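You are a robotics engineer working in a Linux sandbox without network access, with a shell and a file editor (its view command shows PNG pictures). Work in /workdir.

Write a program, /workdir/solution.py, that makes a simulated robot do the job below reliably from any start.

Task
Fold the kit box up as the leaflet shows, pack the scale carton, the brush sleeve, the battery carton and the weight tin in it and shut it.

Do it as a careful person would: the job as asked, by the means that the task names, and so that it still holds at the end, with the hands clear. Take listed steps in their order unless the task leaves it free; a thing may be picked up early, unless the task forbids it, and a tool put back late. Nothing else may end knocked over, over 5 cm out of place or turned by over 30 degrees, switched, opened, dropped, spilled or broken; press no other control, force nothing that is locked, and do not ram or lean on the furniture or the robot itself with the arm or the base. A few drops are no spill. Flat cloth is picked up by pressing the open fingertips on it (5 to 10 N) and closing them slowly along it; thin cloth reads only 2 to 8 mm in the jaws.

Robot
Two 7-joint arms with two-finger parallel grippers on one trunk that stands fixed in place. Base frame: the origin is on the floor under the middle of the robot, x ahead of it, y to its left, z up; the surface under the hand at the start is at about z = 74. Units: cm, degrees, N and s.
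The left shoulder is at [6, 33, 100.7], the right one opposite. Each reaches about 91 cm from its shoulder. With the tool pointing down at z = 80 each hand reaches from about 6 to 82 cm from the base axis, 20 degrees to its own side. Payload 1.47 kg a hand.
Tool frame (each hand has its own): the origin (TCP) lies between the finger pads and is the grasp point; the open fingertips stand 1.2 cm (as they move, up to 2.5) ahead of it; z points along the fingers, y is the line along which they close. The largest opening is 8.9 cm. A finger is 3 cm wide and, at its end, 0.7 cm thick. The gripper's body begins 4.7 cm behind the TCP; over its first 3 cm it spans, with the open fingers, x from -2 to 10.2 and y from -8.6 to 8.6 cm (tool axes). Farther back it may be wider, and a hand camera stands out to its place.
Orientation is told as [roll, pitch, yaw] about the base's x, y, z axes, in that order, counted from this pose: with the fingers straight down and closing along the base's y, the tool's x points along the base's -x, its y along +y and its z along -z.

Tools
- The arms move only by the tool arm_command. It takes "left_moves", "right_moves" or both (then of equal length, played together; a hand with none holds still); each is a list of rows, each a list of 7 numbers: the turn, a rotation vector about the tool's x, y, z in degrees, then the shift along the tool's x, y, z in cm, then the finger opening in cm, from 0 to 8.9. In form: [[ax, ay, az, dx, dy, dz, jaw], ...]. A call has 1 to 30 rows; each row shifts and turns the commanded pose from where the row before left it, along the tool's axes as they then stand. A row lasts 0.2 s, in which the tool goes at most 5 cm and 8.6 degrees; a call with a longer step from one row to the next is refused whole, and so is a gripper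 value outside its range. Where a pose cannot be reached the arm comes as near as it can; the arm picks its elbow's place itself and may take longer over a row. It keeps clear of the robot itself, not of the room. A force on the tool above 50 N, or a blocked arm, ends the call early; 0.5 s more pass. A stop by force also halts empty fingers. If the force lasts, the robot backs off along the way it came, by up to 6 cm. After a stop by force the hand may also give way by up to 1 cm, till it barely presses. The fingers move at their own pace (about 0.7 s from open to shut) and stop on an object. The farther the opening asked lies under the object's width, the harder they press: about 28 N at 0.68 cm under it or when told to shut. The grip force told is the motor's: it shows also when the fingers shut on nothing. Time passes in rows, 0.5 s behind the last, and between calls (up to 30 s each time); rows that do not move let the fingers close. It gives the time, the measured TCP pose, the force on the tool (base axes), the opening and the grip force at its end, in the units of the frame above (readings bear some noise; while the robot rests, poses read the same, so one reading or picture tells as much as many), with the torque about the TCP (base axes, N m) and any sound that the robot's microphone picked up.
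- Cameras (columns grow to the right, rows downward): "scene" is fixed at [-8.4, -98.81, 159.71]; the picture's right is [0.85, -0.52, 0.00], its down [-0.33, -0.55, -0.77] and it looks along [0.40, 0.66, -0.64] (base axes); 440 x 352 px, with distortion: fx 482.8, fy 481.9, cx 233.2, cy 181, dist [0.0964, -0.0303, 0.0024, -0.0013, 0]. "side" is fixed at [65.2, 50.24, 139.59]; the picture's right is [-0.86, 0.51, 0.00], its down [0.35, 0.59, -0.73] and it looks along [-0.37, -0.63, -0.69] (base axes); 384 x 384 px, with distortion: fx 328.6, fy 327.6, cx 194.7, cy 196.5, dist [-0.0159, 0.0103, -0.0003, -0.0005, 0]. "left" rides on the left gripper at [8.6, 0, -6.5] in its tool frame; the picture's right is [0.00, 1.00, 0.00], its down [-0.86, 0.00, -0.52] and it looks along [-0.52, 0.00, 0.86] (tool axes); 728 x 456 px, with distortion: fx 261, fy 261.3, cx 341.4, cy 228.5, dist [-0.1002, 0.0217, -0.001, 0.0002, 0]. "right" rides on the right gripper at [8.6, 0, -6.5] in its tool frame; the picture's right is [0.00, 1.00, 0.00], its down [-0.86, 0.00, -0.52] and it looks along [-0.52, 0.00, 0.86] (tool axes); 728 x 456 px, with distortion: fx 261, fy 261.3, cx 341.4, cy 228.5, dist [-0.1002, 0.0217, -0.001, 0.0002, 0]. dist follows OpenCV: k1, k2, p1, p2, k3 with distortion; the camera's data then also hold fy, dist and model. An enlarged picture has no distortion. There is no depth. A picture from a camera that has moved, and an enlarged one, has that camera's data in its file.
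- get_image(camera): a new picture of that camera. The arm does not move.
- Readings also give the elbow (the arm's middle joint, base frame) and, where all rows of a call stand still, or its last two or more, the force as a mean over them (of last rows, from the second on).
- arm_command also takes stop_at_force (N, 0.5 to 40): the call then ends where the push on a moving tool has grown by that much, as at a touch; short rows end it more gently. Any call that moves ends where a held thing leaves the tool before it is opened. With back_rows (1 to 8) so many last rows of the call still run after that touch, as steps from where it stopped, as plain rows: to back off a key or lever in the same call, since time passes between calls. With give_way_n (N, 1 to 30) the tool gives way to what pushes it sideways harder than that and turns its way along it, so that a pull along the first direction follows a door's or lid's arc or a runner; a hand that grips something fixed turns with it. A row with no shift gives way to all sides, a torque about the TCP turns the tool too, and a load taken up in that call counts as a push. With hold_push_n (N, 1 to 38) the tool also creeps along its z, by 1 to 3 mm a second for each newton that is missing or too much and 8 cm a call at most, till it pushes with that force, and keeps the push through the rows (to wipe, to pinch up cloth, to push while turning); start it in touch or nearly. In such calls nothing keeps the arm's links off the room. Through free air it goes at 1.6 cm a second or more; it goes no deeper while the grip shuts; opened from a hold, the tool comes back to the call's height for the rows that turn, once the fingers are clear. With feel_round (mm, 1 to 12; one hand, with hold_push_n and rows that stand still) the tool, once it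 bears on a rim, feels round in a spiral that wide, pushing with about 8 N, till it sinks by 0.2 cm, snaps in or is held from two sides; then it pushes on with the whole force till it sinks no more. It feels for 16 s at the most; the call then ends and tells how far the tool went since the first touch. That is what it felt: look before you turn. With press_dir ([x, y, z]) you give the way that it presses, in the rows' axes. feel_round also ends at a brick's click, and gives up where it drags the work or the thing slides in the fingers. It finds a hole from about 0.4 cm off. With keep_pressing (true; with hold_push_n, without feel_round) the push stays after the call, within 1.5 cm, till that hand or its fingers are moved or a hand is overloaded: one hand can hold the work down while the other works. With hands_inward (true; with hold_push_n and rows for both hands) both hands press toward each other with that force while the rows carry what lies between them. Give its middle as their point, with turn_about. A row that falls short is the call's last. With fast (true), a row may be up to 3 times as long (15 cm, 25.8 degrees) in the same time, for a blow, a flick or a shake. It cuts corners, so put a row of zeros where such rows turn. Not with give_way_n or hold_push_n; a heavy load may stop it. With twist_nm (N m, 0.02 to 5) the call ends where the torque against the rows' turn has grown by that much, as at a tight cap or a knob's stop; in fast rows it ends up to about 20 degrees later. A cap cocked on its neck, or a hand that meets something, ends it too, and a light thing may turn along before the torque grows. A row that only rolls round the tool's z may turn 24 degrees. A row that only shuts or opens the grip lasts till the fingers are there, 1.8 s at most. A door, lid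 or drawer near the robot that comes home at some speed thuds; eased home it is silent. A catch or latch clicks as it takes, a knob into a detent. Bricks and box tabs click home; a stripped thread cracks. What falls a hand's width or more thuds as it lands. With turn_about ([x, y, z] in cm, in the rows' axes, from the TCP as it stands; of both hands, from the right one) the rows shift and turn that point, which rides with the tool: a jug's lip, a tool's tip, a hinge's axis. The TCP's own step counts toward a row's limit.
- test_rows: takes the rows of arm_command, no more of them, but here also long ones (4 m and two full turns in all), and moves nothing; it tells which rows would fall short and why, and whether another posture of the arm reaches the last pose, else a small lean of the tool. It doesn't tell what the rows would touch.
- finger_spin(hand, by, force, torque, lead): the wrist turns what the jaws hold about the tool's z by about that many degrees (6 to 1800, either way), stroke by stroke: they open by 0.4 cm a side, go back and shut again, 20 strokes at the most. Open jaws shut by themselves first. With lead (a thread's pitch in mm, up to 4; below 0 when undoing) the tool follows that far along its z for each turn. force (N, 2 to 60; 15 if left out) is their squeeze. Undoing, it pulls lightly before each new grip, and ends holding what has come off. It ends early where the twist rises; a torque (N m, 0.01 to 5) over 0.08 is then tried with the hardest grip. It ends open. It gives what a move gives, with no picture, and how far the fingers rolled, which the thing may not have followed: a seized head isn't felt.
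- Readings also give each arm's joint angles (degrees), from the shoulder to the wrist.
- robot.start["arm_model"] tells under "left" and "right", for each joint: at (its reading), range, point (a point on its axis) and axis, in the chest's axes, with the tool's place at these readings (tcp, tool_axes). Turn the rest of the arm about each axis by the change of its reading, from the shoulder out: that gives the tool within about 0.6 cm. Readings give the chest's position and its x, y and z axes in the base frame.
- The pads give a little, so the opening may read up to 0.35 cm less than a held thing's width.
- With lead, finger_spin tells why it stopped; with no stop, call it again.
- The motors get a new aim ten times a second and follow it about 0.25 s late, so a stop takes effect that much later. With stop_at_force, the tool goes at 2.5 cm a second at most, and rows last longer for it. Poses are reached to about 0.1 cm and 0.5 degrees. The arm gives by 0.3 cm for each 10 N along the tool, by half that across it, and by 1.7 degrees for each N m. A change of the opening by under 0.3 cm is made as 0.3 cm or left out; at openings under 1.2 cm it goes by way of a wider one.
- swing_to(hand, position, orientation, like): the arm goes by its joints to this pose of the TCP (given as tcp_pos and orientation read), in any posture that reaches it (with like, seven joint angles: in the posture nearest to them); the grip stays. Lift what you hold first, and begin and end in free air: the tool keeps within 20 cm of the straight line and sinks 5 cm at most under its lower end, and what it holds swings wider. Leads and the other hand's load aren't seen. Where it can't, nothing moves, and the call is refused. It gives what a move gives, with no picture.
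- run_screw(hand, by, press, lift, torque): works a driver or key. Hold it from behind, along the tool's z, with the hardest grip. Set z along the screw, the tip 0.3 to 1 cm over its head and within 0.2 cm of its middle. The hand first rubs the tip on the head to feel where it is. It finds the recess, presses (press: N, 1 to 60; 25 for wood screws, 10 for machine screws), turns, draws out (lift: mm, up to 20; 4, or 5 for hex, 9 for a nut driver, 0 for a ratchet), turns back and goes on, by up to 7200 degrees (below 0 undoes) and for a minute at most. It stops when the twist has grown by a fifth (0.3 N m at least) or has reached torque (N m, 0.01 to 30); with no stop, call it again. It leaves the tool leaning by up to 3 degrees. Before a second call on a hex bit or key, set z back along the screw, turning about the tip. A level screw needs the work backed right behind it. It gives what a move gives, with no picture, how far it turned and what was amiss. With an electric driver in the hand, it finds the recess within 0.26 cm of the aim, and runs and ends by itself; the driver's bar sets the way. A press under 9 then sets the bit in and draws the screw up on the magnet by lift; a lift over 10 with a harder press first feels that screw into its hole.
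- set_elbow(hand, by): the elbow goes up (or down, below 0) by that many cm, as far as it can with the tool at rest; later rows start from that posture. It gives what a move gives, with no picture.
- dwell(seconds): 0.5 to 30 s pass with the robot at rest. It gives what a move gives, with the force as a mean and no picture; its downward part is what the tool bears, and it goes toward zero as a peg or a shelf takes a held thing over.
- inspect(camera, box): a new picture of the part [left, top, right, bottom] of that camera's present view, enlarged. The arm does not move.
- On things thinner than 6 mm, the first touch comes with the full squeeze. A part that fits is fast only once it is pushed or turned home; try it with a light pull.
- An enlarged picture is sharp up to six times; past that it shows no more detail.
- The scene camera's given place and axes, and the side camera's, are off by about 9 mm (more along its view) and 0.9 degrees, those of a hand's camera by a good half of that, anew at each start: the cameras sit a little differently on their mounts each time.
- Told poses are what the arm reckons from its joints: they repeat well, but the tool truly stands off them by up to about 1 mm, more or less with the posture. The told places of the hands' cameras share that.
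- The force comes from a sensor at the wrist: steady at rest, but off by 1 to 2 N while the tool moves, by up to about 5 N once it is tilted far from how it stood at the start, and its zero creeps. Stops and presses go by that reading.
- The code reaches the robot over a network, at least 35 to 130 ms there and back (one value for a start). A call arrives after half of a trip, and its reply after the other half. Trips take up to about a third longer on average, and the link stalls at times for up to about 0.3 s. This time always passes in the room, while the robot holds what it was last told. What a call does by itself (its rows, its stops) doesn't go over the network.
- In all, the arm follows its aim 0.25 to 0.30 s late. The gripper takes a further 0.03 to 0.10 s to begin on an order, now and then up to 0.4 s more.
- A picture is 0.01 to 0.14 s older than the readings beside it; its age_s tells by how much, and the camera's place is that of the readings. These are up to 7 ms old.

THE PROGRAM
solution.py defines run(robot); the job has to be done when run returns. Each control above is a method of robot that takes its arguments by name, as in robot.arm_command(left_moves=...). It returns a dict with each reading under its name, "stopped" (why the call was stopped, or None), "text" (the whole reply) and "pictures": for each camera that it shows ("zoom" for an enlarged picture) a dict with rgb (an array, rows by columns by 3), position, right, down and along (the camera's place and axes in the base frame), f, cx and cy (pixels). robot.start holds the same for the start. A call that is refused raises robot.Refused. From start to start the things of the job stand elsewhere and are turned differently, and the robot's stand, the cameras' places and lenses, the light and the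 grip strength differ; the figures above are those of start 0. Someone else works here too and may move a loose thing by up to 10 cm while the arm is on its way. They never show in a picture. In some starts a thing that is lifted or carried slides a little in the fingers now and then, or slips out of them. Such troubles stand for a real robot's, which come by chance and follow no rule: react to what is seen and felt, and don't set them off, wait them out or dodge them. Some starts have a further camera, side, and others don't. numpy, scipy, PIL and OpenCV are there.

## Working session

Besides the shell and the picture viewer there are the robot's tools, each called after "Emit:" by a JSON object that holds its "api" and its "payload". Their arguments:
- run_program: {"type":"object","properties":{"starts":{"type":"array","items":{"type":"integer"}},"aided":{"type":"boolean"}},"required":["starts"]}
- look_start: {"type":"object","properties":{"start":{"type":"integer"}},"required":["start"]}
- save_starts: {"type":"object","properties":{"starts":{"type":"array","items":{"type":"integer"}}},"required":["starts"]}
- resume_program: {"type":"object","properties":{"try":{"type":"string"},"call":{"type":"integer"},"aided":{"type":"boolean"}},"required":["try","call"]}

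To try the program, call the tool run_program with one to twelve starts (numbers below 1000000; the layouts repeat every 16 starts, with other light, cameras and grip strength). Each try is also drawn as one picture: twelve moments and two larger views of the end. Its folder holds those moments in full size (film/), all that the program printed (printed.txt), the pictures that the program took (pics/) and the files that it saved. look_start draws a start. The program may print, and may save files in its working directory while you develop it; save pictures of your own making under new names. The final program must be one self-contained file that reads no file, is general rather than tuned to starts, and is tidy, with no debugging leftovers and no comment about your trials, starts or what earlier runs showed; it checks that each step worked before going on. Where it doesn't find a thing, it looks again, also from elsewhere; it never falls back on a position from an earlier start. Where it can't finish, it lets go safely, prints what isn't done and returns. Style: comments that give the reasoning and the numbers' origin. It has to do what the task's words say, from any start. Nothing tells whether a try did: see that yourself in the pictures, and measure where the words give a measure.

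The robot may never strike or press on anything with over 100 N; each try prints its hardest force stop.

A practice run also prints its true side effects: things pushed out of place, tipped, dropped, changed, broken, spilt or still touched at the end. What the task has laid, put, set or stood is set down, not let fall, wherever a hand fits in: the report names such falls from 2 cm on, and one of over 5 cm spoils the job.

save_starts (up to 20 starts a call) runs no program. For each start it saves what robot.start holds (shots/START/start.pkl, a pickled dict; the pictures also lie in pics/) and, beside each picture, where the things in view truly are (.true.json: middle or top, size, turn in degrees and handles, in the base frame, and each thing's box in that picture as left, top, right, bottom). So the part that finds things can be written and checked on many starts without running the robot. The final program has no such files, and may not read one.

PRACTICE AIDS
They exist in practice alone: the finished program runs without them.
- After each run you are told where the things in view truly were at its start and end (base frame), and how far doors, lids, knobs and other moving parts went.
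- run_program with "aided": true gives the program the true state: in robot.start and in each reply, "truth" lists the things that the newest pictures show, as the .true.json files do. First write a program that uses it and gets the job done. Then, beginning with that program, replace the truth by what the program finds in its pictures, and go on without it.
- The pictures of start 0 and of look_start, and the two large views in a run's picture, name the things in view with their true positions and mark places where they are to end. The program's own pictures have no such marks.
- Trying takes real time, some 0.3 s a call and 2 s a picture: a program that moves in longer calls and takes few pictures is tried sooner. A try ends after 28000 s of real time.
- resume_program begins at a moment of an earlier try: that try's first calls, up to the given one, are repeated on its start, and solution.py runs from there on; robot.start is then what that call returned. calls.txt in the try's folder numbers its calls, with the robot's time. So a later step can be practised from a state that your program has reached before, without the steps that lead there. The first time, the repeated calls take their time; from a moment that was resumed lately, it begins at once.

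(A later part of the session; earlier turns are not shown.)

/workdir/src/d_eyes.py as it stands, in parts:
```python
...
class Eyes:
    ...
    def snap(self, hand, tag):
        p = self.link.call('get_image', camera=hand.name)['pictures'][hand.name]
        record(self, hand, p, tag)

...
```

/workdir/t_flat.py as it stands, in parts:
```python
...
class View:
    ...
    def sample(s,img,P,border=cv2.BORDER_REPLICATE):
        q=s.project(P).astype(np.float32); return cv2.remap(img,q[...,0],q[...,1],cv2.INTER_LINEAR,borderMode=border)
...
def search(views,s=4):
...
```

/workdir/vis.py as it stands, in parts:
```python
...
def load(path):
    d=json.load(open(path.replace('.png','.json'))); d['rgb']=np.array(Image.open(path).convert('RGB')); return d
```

```bash
cd /workdir; tail -4 runs/059_start19/log.txt | cut -c1-260; cat > lg.py <<'E'
import sys,re,glob
# lg.py RUN [from] [to] [all]: lines with events only
d=sorted(glob.glob(f'runs/{sys.argv[1]}*'))[-1]; a=int(sys.argv[2]) if len(sys.argv)>2 else 0; b=int(sys.argv[3]) if len(sys.argv)>3 else 9999
for l in open(d+'/log.txt'):
    m=re.match(r'(\d+) t',l)
    if m:
        n=int(m.group(1))
        if not a<=n<=b: continue
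        if len(sys.argv)<=4 and not re.search(r'=|STOP|HEARD|SHORT',l): continue
    elif not a<=n<=b: continue
    print(re.sub(r':\d+','',l.rstrip()).replace('  ',' ').replace(' get_image','')[:200])
E
python3 lg.py 059_start22 190 420
```

```text
185 t343 look:333  L(7.9 8.0 18.1) F(0 0 0) w0.0
186 t344 look:333  L(8.0 8.0 18.0) F(0 0 -0) w0.0
187 t344 snap:314 get_image
188 t346 sweep_ear:518  L(10.7 9.4 15.3) F(-0 -0 -0) w0.0 SHORT row 2 (row 2: the arm is stretched; short by 1.9 cm and 2.0 degrees)
191 t346 sweep_ear L(5.9 5.8 3.3) F(-1 1 0) w0.0 fside=82 ffe=140
193 t356 sweep_ear L(6.8 11.5 3.3) F(-0 0 0) w0.0 fside=81 ffe=83
204 t376 sweep_ear L(-5.7 5.8 3.4) F(0 0 -0) w0.0 nside=84 nfe=137
205 t384 sweep_ear dwell R(0.4 -6.5 2.4) F(-0 1 35) w0.0 nfe=136
206 t386 sweep_ear L(-6.7 11.5 3.4) F(-1 0 -0) w0.0 nfe=81
216 t403 stroke L(0.0 16.2 4.8) F(0 13 2) w4.25 fw=2 wt=10 iw=10 box=38.6,-8,-1
217 t406 stroke L(0.0 15.5 6.2) F(0 10 3) w4.21 fw=3 wt=20 iw=15 box=38.6,-8.1,-1
218 t407 stroke L(0.0 17.1 6.2) F(-0 -0 -0) w4.0 fw=0 wt=4 iw=1
228 t424 stroke L(-0.0 14.6 8.9) F(0 2 -1) w4.03 fw=25 wt=15 iw=10 box=38.5,-8.1,-1
229 t430 stroke L(-0.1 10.4 12.4) F(-0 2 -0) w4.03 fw=55 wt=14 iw=9 nside=83 nfe=82
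230 t433 stroke L(-0.0 17.8 12.3) F(-0 0 0) w4.0 fw=22 wt=5 iw=1 nfe=81
232 t435 look L(-4.0 14.0 18.0) F(-0 -0 -0) w4.0 box=38.6,-8.1,-1
238 t442 crease_inner_wall L(0.0 14.5 9.1) F(-0 2 0) w1.48 fw=45 wt=8 iw=3
239 t443 crease_inner_wall L(0.0 14.6 9.0) F(1 3 0) w0.32 fw=51 wt=4 iw=-2 nside=82
240 t448 crease_inner_wall L(0.0 9.9 4.9) F(-0 0 3) w0.32 fw=8 wt=16 iw=110
241 t457 crease_inner_wall dwell L(0.0 9.9 4.9) F(1 0 3) w0.29 R(0.3 -6.5 2.4) F(-0 -1 35) w0.0 wt=15 iw=111
242 t460 crease_inner_wall L(0.0 7.8 9.1) F(1 1 0) w0.29 fw=54 wt=8 iw=68 nfe=82 box=38.5,-8,-1
243 t464 crease_inner_wall dwell R(0.3 -6.5 2.4) F(-0 -1 35) w0.0 iw=67 box=38.5,-8.1,-1
244 t465 crease_inner_wall L(-0.0 10.7 8.6) F(-0 1 1) w0.29 fw=35 nfe=81
245 t466 crease_inner_wall L(-0.0 10.7 8.6) F(-0 0 0) w4.0 fw=28 wt=7 iw=65
252 t474 roll_front_wall L(3.3 9.4 5.6) F(0 0 0) w8.89 box=38.5,-8,-1
253 t478 roll_front_wall L(3.3 5.7 7.2) F(-1 5 1) w8.89 fw=84 nside=80 nfe=88 fside=80 ffe=88 box=38.5,-8.1,-1
254 t483 roll_front_wall L(3.6 6.7 6.5) F(-1 2 8) w3.85 fw=91 wt=12 iw=100 nside=81 nfe=91 nbe=86 fside=81 ffe=91 box=38.6,-8.2,-2
255 t486 roll_front_wall L(3.6 6.2 6.5) F(-4 -4 20) w3.24 fw=89 wt=19 iw=109 nside=83 nfe=90 fside=83 ffe=90
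256 t488 roll_front_wall L(3.6 6.4 6.2) F(-2 -8 18) w2.74 fw=90 wt=23 iw=116 nside=84 fside=84
257 t489 let_go R(0.2 -6.7 2.4) F(2 1 2) w0.0 wt=30 iw=119 nside=86 fside=86 box=38.7,-8.1,-2
258 t491 let_go R(0.0 -6.7 4.3) F(0 0 0) w0.0 wt=36 iw=123 box=38.7,-8,-1
259 t492 let_go R(0.1 -6.7 15.3) F(0 -0 -0) w0.0 wt=45 iw=124 nside=87 fside=87
260 t496 press_tabs_home R(-9.0 -6.0 18.0) F(0 0 0) w0.0 wt=55 iw=121 nside=88 fside=88
262 t500 press_tabs_home R(-6.3 7.2 8.6) F(0 0 0) w0.0 wt=56
263 t501 press_tabs_home R(-6.4 7.2 8.0) F(-4 -3 10) w0.0 wt=58 iw=120 bw=-1
264 t503 press_tabs_home R(-6.4 7.3 8.0) F(-4 -4 18) w0.0 wt=60 iw=118 box=38.7,-8,-1/1
265 t505 press_tabs_home R(-6.4 7.3 7.8) F(-5 -6 24) w0.0 wt=80 iw=100 nside=89 fside=89 HEARD click, click
266 t506 press_tabs_home R(-6.4 7.1 9.1) F(0 0 0) w0.0 bw=0 box=38.6,-8.1,-1
268 t509 press_tabs_home R(-8.0 -30.0 22.0) F(0 0 0) w0.0 box=38.6,-8,-1
269 t510 press_tabs_home R(-8.0 -30.0 22.0) F(0 0 0) w0.0 box=38.6,-8.1,-1
271 t514 draw_tray L(3.4 17.1 5.1) F(1 -1 2) w0.97 box=38.7,1.7,-1
272 t516 draw_tray L(3.5 7.4 5.0) F(-1 0 0) w3.96 wt=79
280 t526 hold L(0.2 -16.4 2.4) F(-9 9 35) w0.0 box=38.9,1.5,-1
289 t538 stroke R(-11.4 -22.6 2.6) F(-15 3 7) w4.28 box=38.9,1.4,0
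290 t541 stroke R(-11.0 -22.7 4.3) F(-13 2 1) w4.25 nwing=22
291 t544 stroke R(-10.4 -22.7 5.3) F(-11 -1 4) w4.21 nwing=38
292 t545 stroke R(-11.8 -22.4 5.5) F(0 -0 0) w4.0 nwing=14
302 t560 stroke R(-10.7 -22.4 4.8) F(-3 -0 -2) w4.03 nwing=42
303 t563 stroke R(-9.4 -22.5 6.2) F(-3 -0 -2) w4.03 nwing=65
304 t565 stroke R(-12.1 -22.3 6.4) F(0 -0 0) w4.0 nwing=30
312 t575 push_over R(-10.7 -22.5 5.1) F(-3 -1 -0) w0.0 nwing=88
313 t578 push_over R(-6.9 -22.5 4.5) F(-3 -1 2) w0.0 nwing=147
314 t590 push_over dwell L(-0.1 -16.2 2.4) F(1 -0 35) w0.0 R(-6.9 -22.5 4.4) F(-2 -1 2) w0.0 nwing=148
315 t593 push_over R(-11.9 -22.4 4.6) F(0 0 0) w0.0 nwing=88
328 t611 stroke R(11.4 -22.5 4.1) F(13 -0 0) w4.21 fwing=20 box=38.8,1.4,0
329 t613 stroke R(10.8 -22.5 5.2) F(10 -0 2) w4.21 fwing=36
330 t614 stroke R(11.6 -22.5 4.7) F(0 -0 0) w4.0 fwing=12
338 t622 stroke R(12.4 -22.5 2.6) F(-2 -1 7) w4.07 fwing=11
340 t628 stroke R(11.0 -22.5 4.7) F(4 1 -2) w4.07 fwing=39
341 t632 stroke R(9.5 -22.5 6.0) F(3 1 -2) w4.03 fwing=63
342 t633 stroke R(12.3 -22.5 6.1) F(0 0 0) w4.0 fwing=29
350 t644 push_over R(10.7 -22.5 5.2) F(3 0 -2) w0.0 fwing=90
351 t647 push_over R(7.0 -22.5 4.6) F(3 -0 2) w0.0 fwing=145
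352 t659 push_over dwell L(-0.1 -16.2 2.3) F(-0 1 36) w0.0 R(7.0 -22.5 4.6) F(3 -0 1) w0.0 fwing=146
353 t662 push_over R(11.9 -22.5 4.6) F(0 0 0) w0.0 fwing=87
365 t678 stroke R(-2.0 -29.6 2.6) F(-1 -20 7) w4.39 box=38.9,1.4,0
366 t682 stroke R(-2.0 -29.4 4.4) F(1 -10 0) w4.21 flap=24
367 t684 stroke R(-2.0 -28.7 5.5) F(-0 -10 3) w4.21 flap=39
368 t685 stroke R(-2.1 -30.3 5.5) F(0 0 0) w4.0 flap=14
376 t692 stroke R(-1.9 -30.6 2.7) F(-2 -0 6) w4.03 flap=12
378 t699 stroke R(-2.0 -28.8 4.9) F(0 -3 -2) w4.03 flap=42
379 t703 stroke R(-2.0 -27.5 6.3) F(-0 -2 -2) w4.03 flap=64
380 t704 stroke R(-1.9 -30.5 6.4) F(0 0 0) w4.0 flap=30
388 t714 push_over R(-2.0 -28.7 5.3) F(-0 -3 -1) w0.0 flap=90
389 t716 push_over R(-1.9 -26.8 5.4) F(-0 -3 0) w0.0 flap=120
391 t731 push_over R(-2.0 -30.0 4.8) F(0 -0 0) w0.0 flap=74
392 t733 push_over R(-2.0 -29.8 10.7) F(0 0 0) w0.0 flap=71
398 t739 let_go L(-0.6 -15.7 2.4) F(2 -2 6) w0.0 box=38.4,1.9,0
407 t752 hold L(3.2 6.8 8.5) F(-10 2 32) w0.0 wt=80 iw=99 nfe=91 ffe=91 box=38.6,1.8,0
415 t760 raise_back_wall R(-2.0 -28.4 4.7) F(-2 -1 6) w0.32 flap=75
416 t764 raise_back_wall R(-2.0 -16.6 19.7) F(2 -2 0) w0.32 lid=13 flap=67
418 t769 raise_back_wall R(-2.1 -24.6 13.2) F(-2 -2 1) w0.32 wt=81 iw=98 lid=3 flap=72
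419 t770 raise_back_wall R(-2.0 -24.5 13.2) F(0 -0 0) w4.0 lid=0 flap=71
```

```bash
cd /workdir
cut -c1-160 runs/049_start7/printed.txt | sed -n 1,32p; python3 lg.py 059_start22 420 600 | cut -c1-170
```

```text
unhold t346 [-0.5 -5.7 15.4] F [-0. -2.  0.] w0.0 g20 fw=22 iw=2 lbe=86 lfe=82 ls=81 rbe=86 rfe=82 rs=83 wt=7 box=(45.9, -18.5, 178, 0)
hold t354 [-0.1 -6.3  2.4] F [-2. -0. 35.] w0.0 g20 box=(46.0, -18.5, 178, 0)
round t357 [-0.  17.4  7.8] F [ 0.  1. -0.] w8.0 g0 
grip t360 [-0.  14.6  9. ] F [0. 4. 0.] w0.33 g22 fw=50 iw=-2 wt=5 box=(46.0, -18.6, 178, 0)
0 None t361 [ 0.  14.8  8.5] F [-0.  1.  1.] w0.33 g22 fw=36 iw=10 wt=16
0.2 None t363 [-0.  14.6  7.7] F [-1.  1.  3.] w0.33 g22 fw=22 iw=26 wt=23
0.4 None t365 [ 0.  14.1  6.4] F [-2.  1.  4.] w0.33 g22 fw=7 iw=52
0.6 None t366 [ 0.  11.7  6.2] F [-1. -2.  3.] w0.33 g22 iw=79 wt=22
0.8 None t368 [-0.   9.8  5. ] F [ 4. -6.  1.] w0.33 g22 fw=8 iw=107 wt=18
raised t381 [-0.1  8.1  9.1] F [ 2. -1. -1.] w0.29 g22 fw=49 iw=67 wt=11 box=(46.0, -18.5, 178, 0)
back t386 [-0.1 10.9  8.4] F [-0. -2. -1.] w0.29 g21 fw=32 iw=66 wt=10 box=(46.0, -18.6, 178, 0)
rest t389 [-0.1  9.  14. ] F [-1. -0. -1.] w4.0 g0 fw=24 iw=63
in t392 [3.2 9.6 5.6] F [ 0.  1. -1.] w8.88 g0 fw=26
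up t396 [3.3 5.9 7.3] F [0. 6. 0.] w8.88 g1 fw=80 lfe=87 ls=80 rfe=88 rs=82
90 t400 [3.4 7.1 6.8] F [-0.  1.  1.] w5.01 g1 fw=85 iw=81 lfe=88 rfe=89 rs=81 wt=13 box=(46.1, -18.8, 177, 0)
120 t402 [3.4 6.8 6.6] F [-1.  1.  8.] w4.04 g7 fw=87 iw=99 lfe=89 ls=81 wt=11
150 t405 [3.5 6.6 6.2] F [ 0. -3. 10.] w2.89 g13 fw=89 iw=112 lfe=90 ls=84 rfe=90 rs=84 wt=20
165 t407 [3.5 6.6 6.1] F [ 2. -5.  8.] w2.41 g20 fw=90 iw=117 ls=85 rs=85 wt=27
175 t408 [3.5 6.7 6. ] F [ 2. -6. 10.] w2.08 g23 iw=119 ls=86 rs=86 wt=31
180 t410 [3.5 7.  5.7] F [ 2. -5.  6.] w1.4 g13 iw=124 ls=87 rs=87 wt=43
unhold t414 [-0.2 -6.2 15.3] F [-1. -2.  1.] w0.0 g20 iw=121 ls=88 rs=88 wt=55 box=(46.1, -18.7, 177, 0)
10 t423 [-6.4  7.3  8. ] F [-4. -3. 11.] w0.0 g20 bw=-1 iw=120 wt=58
20 t425 [-6.4  7.4  8. ] F [-6. -3. 19.] w0.0 g20 iw=116 wt=64 box=(46.1, -18.7, 177, 2)
SOUND heard click, click
25 t427 [-6.4  7.4  7.8] F [-6. -4. 24.] w0.0 g20 iw=100 ls=89 rs=89 wt=80 box=(46.2, -18.6, 177, 2)
   left t427 [3.5 7.4 5.2] F [ 3. -1.  0.] w1.0 g4 
up t429 [-10.5   7.1  13. ] F [-1. -0.  1.] w0.0 g20 bw=0 box=(46.1, -18.5, 178, 0)
open t431 [3.3 7.6 5. ] F [-0. -0. -1.] w4.04 g0 wt=79
off t432 [ 3.4  7.8 13. ] F [-0.  0. -1.] w4.04 g0 
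423 t776 push_lid R(-3.6 -29.8 3.8) F(1 -1 1) w0.0 lid=-2 flap=87
424 t783 push_lid R(-3.6 -7.5 19.7) F(0 -1 0) w0.0 wt=83 iw=96 lid=22 flap=71 box=38.6,2.1,-1
425 t784 push_lid R(-3.6 -4.8 18.8) F(0 -1 1) w0.0 wt=84 iw=95 lid=21
426 t795 raise_back_wall dwell L(3.1 7.0 8.4) F(-4 4 36) w0.0 lid=20 box=38.7,2,-1
427 t797 raise_back_wall R(-3.6 -24.3 12.0) F(1 -2 2) w0.0 wt=85 iw=94 lid=9 flap=94
428 t798 raise_back_wall R(-3.6 -24.2 18.0) F(0 -0 0) w0.0 lid=8 flap=71
429 t799 look R(-6.1 -17.8 27.8) F(-0 -0 0) w0.0 wt=86
434 t804 let_go L(2.2 7.0 8.5) F(-0 0 -0) w0.0 iw=93 nfe=90 ffe=90 box=38.1,2.1,0
437 t807 look L(0.1 0.1 22.0) F(0 1 -0) w0.0 nbe=87
451 t819 pack L(10.4 20.1 10.8) F(-0 0 -1) w5.54 scale=48.4,22.2,82.9,-92,0
452 t819 snap scale=48.5,22.2,82.9,-92,0
453 t821 pack L(-3.8 -0.3 10.7) F(0 0 -1) w5.54 bw=32 scale=34.3,1.8,82.9,-90,0
454 t822 pack L(-3.8 -0.4 10.9) F(-0 0 -1) w5.54 scale=34.3,1.8,83.1,-90,0
456 t824 pack L(-3.8 -0.3 4.5) F(0 0 -1) w5.54 scale=34.3,1.8,76.6,-90,0
457 t826 pack L(-3.8 -0.3 3.2) F(0 -0 0) w5.54 scale=34.4,1.8,75.4,-90,0 STOP row 8 (left hand): touch
458 t827 pack L(-3.8 -0.3 3.2) F(-0 0 -0) w6.19 scale=34.4,1.8,75.3,-90,0
474 t842 pack L(2.3 20.2 11.2) F(0 0 -0) w2.16 brush=40.4,22.4,82.9,-92,0
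476 t844 pack L(1.9 -0.3 11.2) F(0 0 -0) w2.16 brush=40,1.9,82.8,-90,0
477 t846 pack L(1.9 -0.3 11.2) F(-0 0 -0) w2.16 brush=40,1.8,82.9,-90,0
479 t848 pack L(1.9 -0.3 4.7) F(-0 0 0) w2.16 brush=40,1.9,76.3,-90,0
480 t850 pack L(1.9 -0.3 3.5) F(0 0 0) w2.16 brush=40,1.8,75.2,-90,0 STOP row 8 (left hand): touch
481 t851 pack L(1.9 -0.3 3.5) F(-0 0 0) w2.84 brush=40,1.8,75.1,-90,0
482 t852 pack L(1.9 -0.3 11.5) F(-0 -0 0) w2.84 scale=34.3,1.8,75.3,-90,0
496 t864 pack L(-3.6 21.5 4.2) F(0 0 0) w2.41 battery=34.5,23.6,75.8,-92,0
497 t866 pack L(-3.6 21.5 11.2) F(0 0 -1) w2.41 battery=34.5,23.6,82.8,-92,0
499 t869 pack L(6.0 -3.0 11.2) F(-0 0 -1) w2.41 battery=44.1,-1,82.7,-180,0
500 t869 pack L(5.9 -3.2 11.3) F(0 0 -0) w2.41 battery=44.1,-1,82.8,180,0
502 t871 pack L(6.0 -3.2 4.9) F(-0 0 -0) w2.41 battery=44.1,-1.1,76.4,180,0
503 t873 pack L(6.0 -3.2 3.6) F(-0 0 0) w2.41 battery=44.1,-1.1,75.2,180,0 STOP row 8 (left hand): touch
504 t874 pack L(6.0 -3.2 3.6) F(-0 0 0) w2.99 battery=44.1,-1.1,75.1,180,0
520 t891 pack L(-10.2 19.8 10.0) F(0 0 -0) w3.74 weight=27.8,22,75.8,-93,0 STOP row 5 (left hand): the held thing left the tool
533 t903 pack L(-10.3 19.9 11.0) F(-0 0 -1) w4.21 weight=27.8,21.9,82.8,-93,0
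534 t903 snap weight=27.8,22,82.8,-93,0
535 t906 pack L(6.1 1.9 11.0) F(0 0 -1) w4.21 weight=44.1,4,82.7,179,0
536 t907 pack L(5.9 1.9 11.1) F(0 1 -1) w4.21 weight=44,3.9,82.9,179,0
538 t909 pack L(5.9 1.8 4.7) F(0 0 -1) w4.21 weight=43.9,3.9,76.4,179,0
539 t911 pack L(5.9 1.8 3.5) F(-0 0 0) w4.21 weight=44,3.9,75.3,179,0 STOP row 8 (left hand): touch
540 t912 pack L(5.9 1.8 3.5) F(-0 0 0) w4.79 battery=44.1,-1.2,75.1,-180,0 weight=44,3.9,75.2,179,0
549 t924 hold L(3.1 7.1 8.4) F(-2 1 35) w0.0 box=38.1,2,0
555 t931 push_lid R(-3.5 -27.1 10.1) F(1 -0 1) w0.0 flap=87
556 t936 push_lid R(-3.5 -7.0 19.8) F(0 -1 0) w0.0 lid=15 flap=71 scale=34.3,1.8,75.4,-90,0 brush=40,1.8,75.2,-90,0 battery=44.1,-1.2,75.2,-180,0 weight=44,3.9,75.3,179,0
557 t939 shut R(-3.5 -2.2 17.6) F(-0 -1 2) w0.0 lid=33 box=38.1,2.1,0 scale=34.3,1.8,75.3,-90,0 brush=40,1.8,75.1,-90,0 battery=44.1,-1.2,75.1,-180,0 weight=44,3.9,75.2,1
558 t940 shut L(2.7 7.6 8.3) F(1 2 2) w0.0 lid=32 box=38,2.2,-1 scale=34.3,1.9,75.3,-90,0 brush=39.9,1.9,75.1,-90,0 battery=44,-1.1,75.1,180,0 weight=44,4,75.2,179,0
559 t941 shut L(2.7 7.4 9.0) F(-0 0 0) w0.0 scale=34.3,2,75.3,-90,0
560 t943 shut L(3.0 13.1 8.2) F(-0 1 -0) w0.0 brush=39.9,2,75.1,-90,0
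561 t946 shut R(-3.4 0.9 12.1) F(0 -0 2) w0.0 lid=65 box=38,2.3,-2 scale=34.2,2.1,75.3,-91,0 brush=39.9,2,75.1,-91,0 battery=43.9,-1,75.1,179,0 weight=43.9,4,75.2,178,0
562 t950 shut L(3.0 7.9 8.2) F(-0 2 0) w0.0 lid=64 flap=109 battery=44,-1,75.1,179,0
563 t952 shut R(-3.4 1.3 10.1) F(-1 -2 5) w0.0 lid=78 flap=113 fwing=88 battery=44,-1.1,75.1,179,0 weight=44,4,75.2,178,0
564 t953 shut L(3.0 12.1 8.3) F(-0 0 0) w0.0 lid=80 flap=96 nbe=90
565 t954 shut L(3.0 18.1 16.3) F(-0 1 0) w0.0 bw=89
566 t956 shut R(-3.4 1.6 7.7) F(-0 0 2) w0.0 lid=92 flap=88
567 t966 shut dwell lid=93 flap=87 nside=90
568 t971 shut R(-3.5 1.6 9.7) F(0 0 0) w0.0 bw=88
573 t978 look R(-0.1 -10.0 18.0) F(0 0 0) w0.0 fbe=90
```

```bash
cd /workdir && cat > t4.py <<'E'
from t_flat import *
ims=[]
for d in('059_start19','059_start22'):
    fs=[f for f in sorted(glob.glob(f'runs/{d}/p*.pkl'))[:6]]
    row=[]
    for f in fs:
        p=pickle.load(open(f,'rb')); w=View(p)
        xx,yy=np.meshgrid(np.arange(85,5,-1/3.5),np.arange(35,-50,-1/3.5),indexing='ij')
        row.append(w.sample(w.rgb,np.stack([xx,yy,0*xx+74],-1),cv2.BORDER_CONSTANT))
    ims+= [np.hstack(row[:3]),np.hstack(row[3:])]
Image.fromarray(np.vstack(ims)).save('v/m.png')
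for d in('059_start19','059_start22'):
    p=pickle.load(open(sorted(glob.glob(f'runs/{d}/p*.pkl'))[9],'rb')); print(p['read']['left_gripper_force'],p['read']['left_grip_width'])
E
python3 t4.py
```

```text
22.6 0.0
22.0 0.0
```

View /workdir/v/m.png

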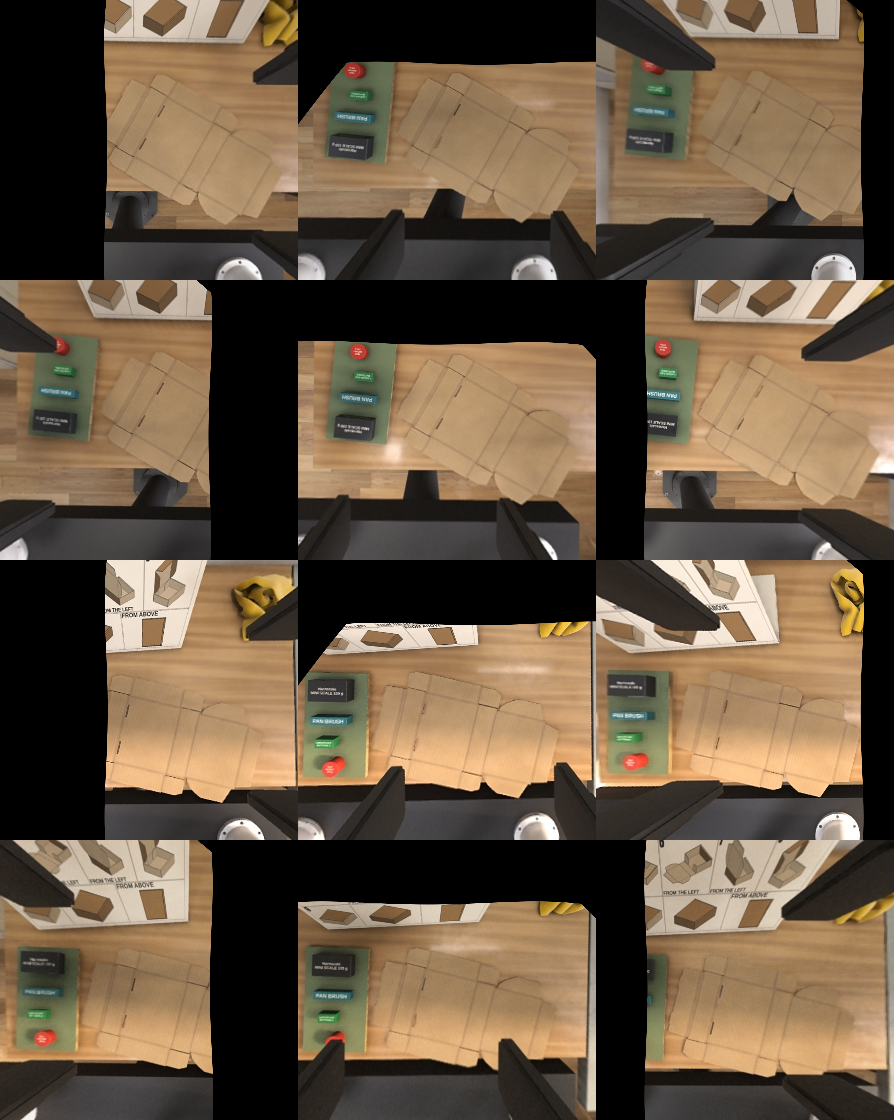

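```bash
cd /workdir && cat > show.py <<'E'
import pickle,glob,sys
from PIL import Image, ImageDraw
d=sorted(glob.glob(f'runs/{sys.argv[1]}*'))[-1]
if len(sys.argv)==2:
    print(' | '.join(f"{f[-8:-4]} {(p:=pickle.load(open(f,'rb')))['hand'][0]} {p['tag'][:22]}" for f in sorted(glob.glob(d+'/p*.pkl'))))
else:
    ims=[]
    for n in sys.argv[2:]:
        p=pickle.load(open(f'{d}/p{int(n):04d}.pkl','rb')); im=Image.fromarray(p['rgb']); ImageDraw.Draw(im).text((3,3),n+p['tag'],fill=(255,255,0)); ims.append(im)
    W=Image.new('RGB',(728*min(2,len(ims)),456*((len(ims)+1)//2)))
    for k,im in enumerate(ims): W.paste(im,(k%2*728,k//2*456))
    W.save('v/m.png')
E
python3 show.py 059_start22
```

```text
0007 r survey | 0010 r survey | 0013 r survey | 0018 l survey | 0021 l survey | 0024 l survey | 0039 r look  | 0052 r look  | 0065 r look  | 0075 r look  | 0087 r look near side | 0099 r look near side | 0110 r look near side | 0113 r look  | 0125 r look far side | 0137 r look far side | 0148 r look far side | 0151 r look far side | 0161 r look far side,far back | 0164 r look near side | 0174 r look near side,near ba | 0187 l look far side | 0197 l look far side,far fron | 0200 l look near side | 0210 l look near side,near fr | 0222 l look front wall | 0234 l look front wall | 0249 l look front wall,inner  | 0276 l look  | 0284 r look  | 0296 r look near wing | 0308 r look near wing | 0319 r look near wing | 0322 r look  | 0334 r look far wing | 0346 r look far wing | 0357 r look far wing | 0360 r look  | 0372 r look flap | 0384 r look flap | 0395 r look flap | 0403 l look  | 0411 r look flap | 0431 r look back wall,lid | 0439 l look  | 0442 l glance scale carton | 0445 l glance scale carton | 0447 l glance scale carton | 0452 l glance scale carton | 0455 l glance scale carton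 | 0462 l look  | 0465 l glance brush sleeve | 0468 l glance brush sleeve | 0470 l glance brush sleeve | 0475 l glance brush sleeve | 0478 l glance brush sleeve | 0485 l look  | 0488 l glance battery carton | 0491 l glance battery carton | 0493 l glance battery carton | 0498 l glance battery carton | 0501 l glance battery carton | 0508 l look  | 0511 l glance weight tin | 0514 l glance weight tin | 0516 l glance weight tin | 0524 l glance weight tin | 0527 l glance weight tin | 0529 l glance weight tin | 0534 l glance weight tin | 0537 l glance weight tin | 0544 l look  | 0552 r look  | 0572 r look back wall,lid | 0575 r look 
```

```bash
cd /workdir && python3 show.py 059_start22 110 174 210 249 276 357 431 508
```

```text
(no output)
```

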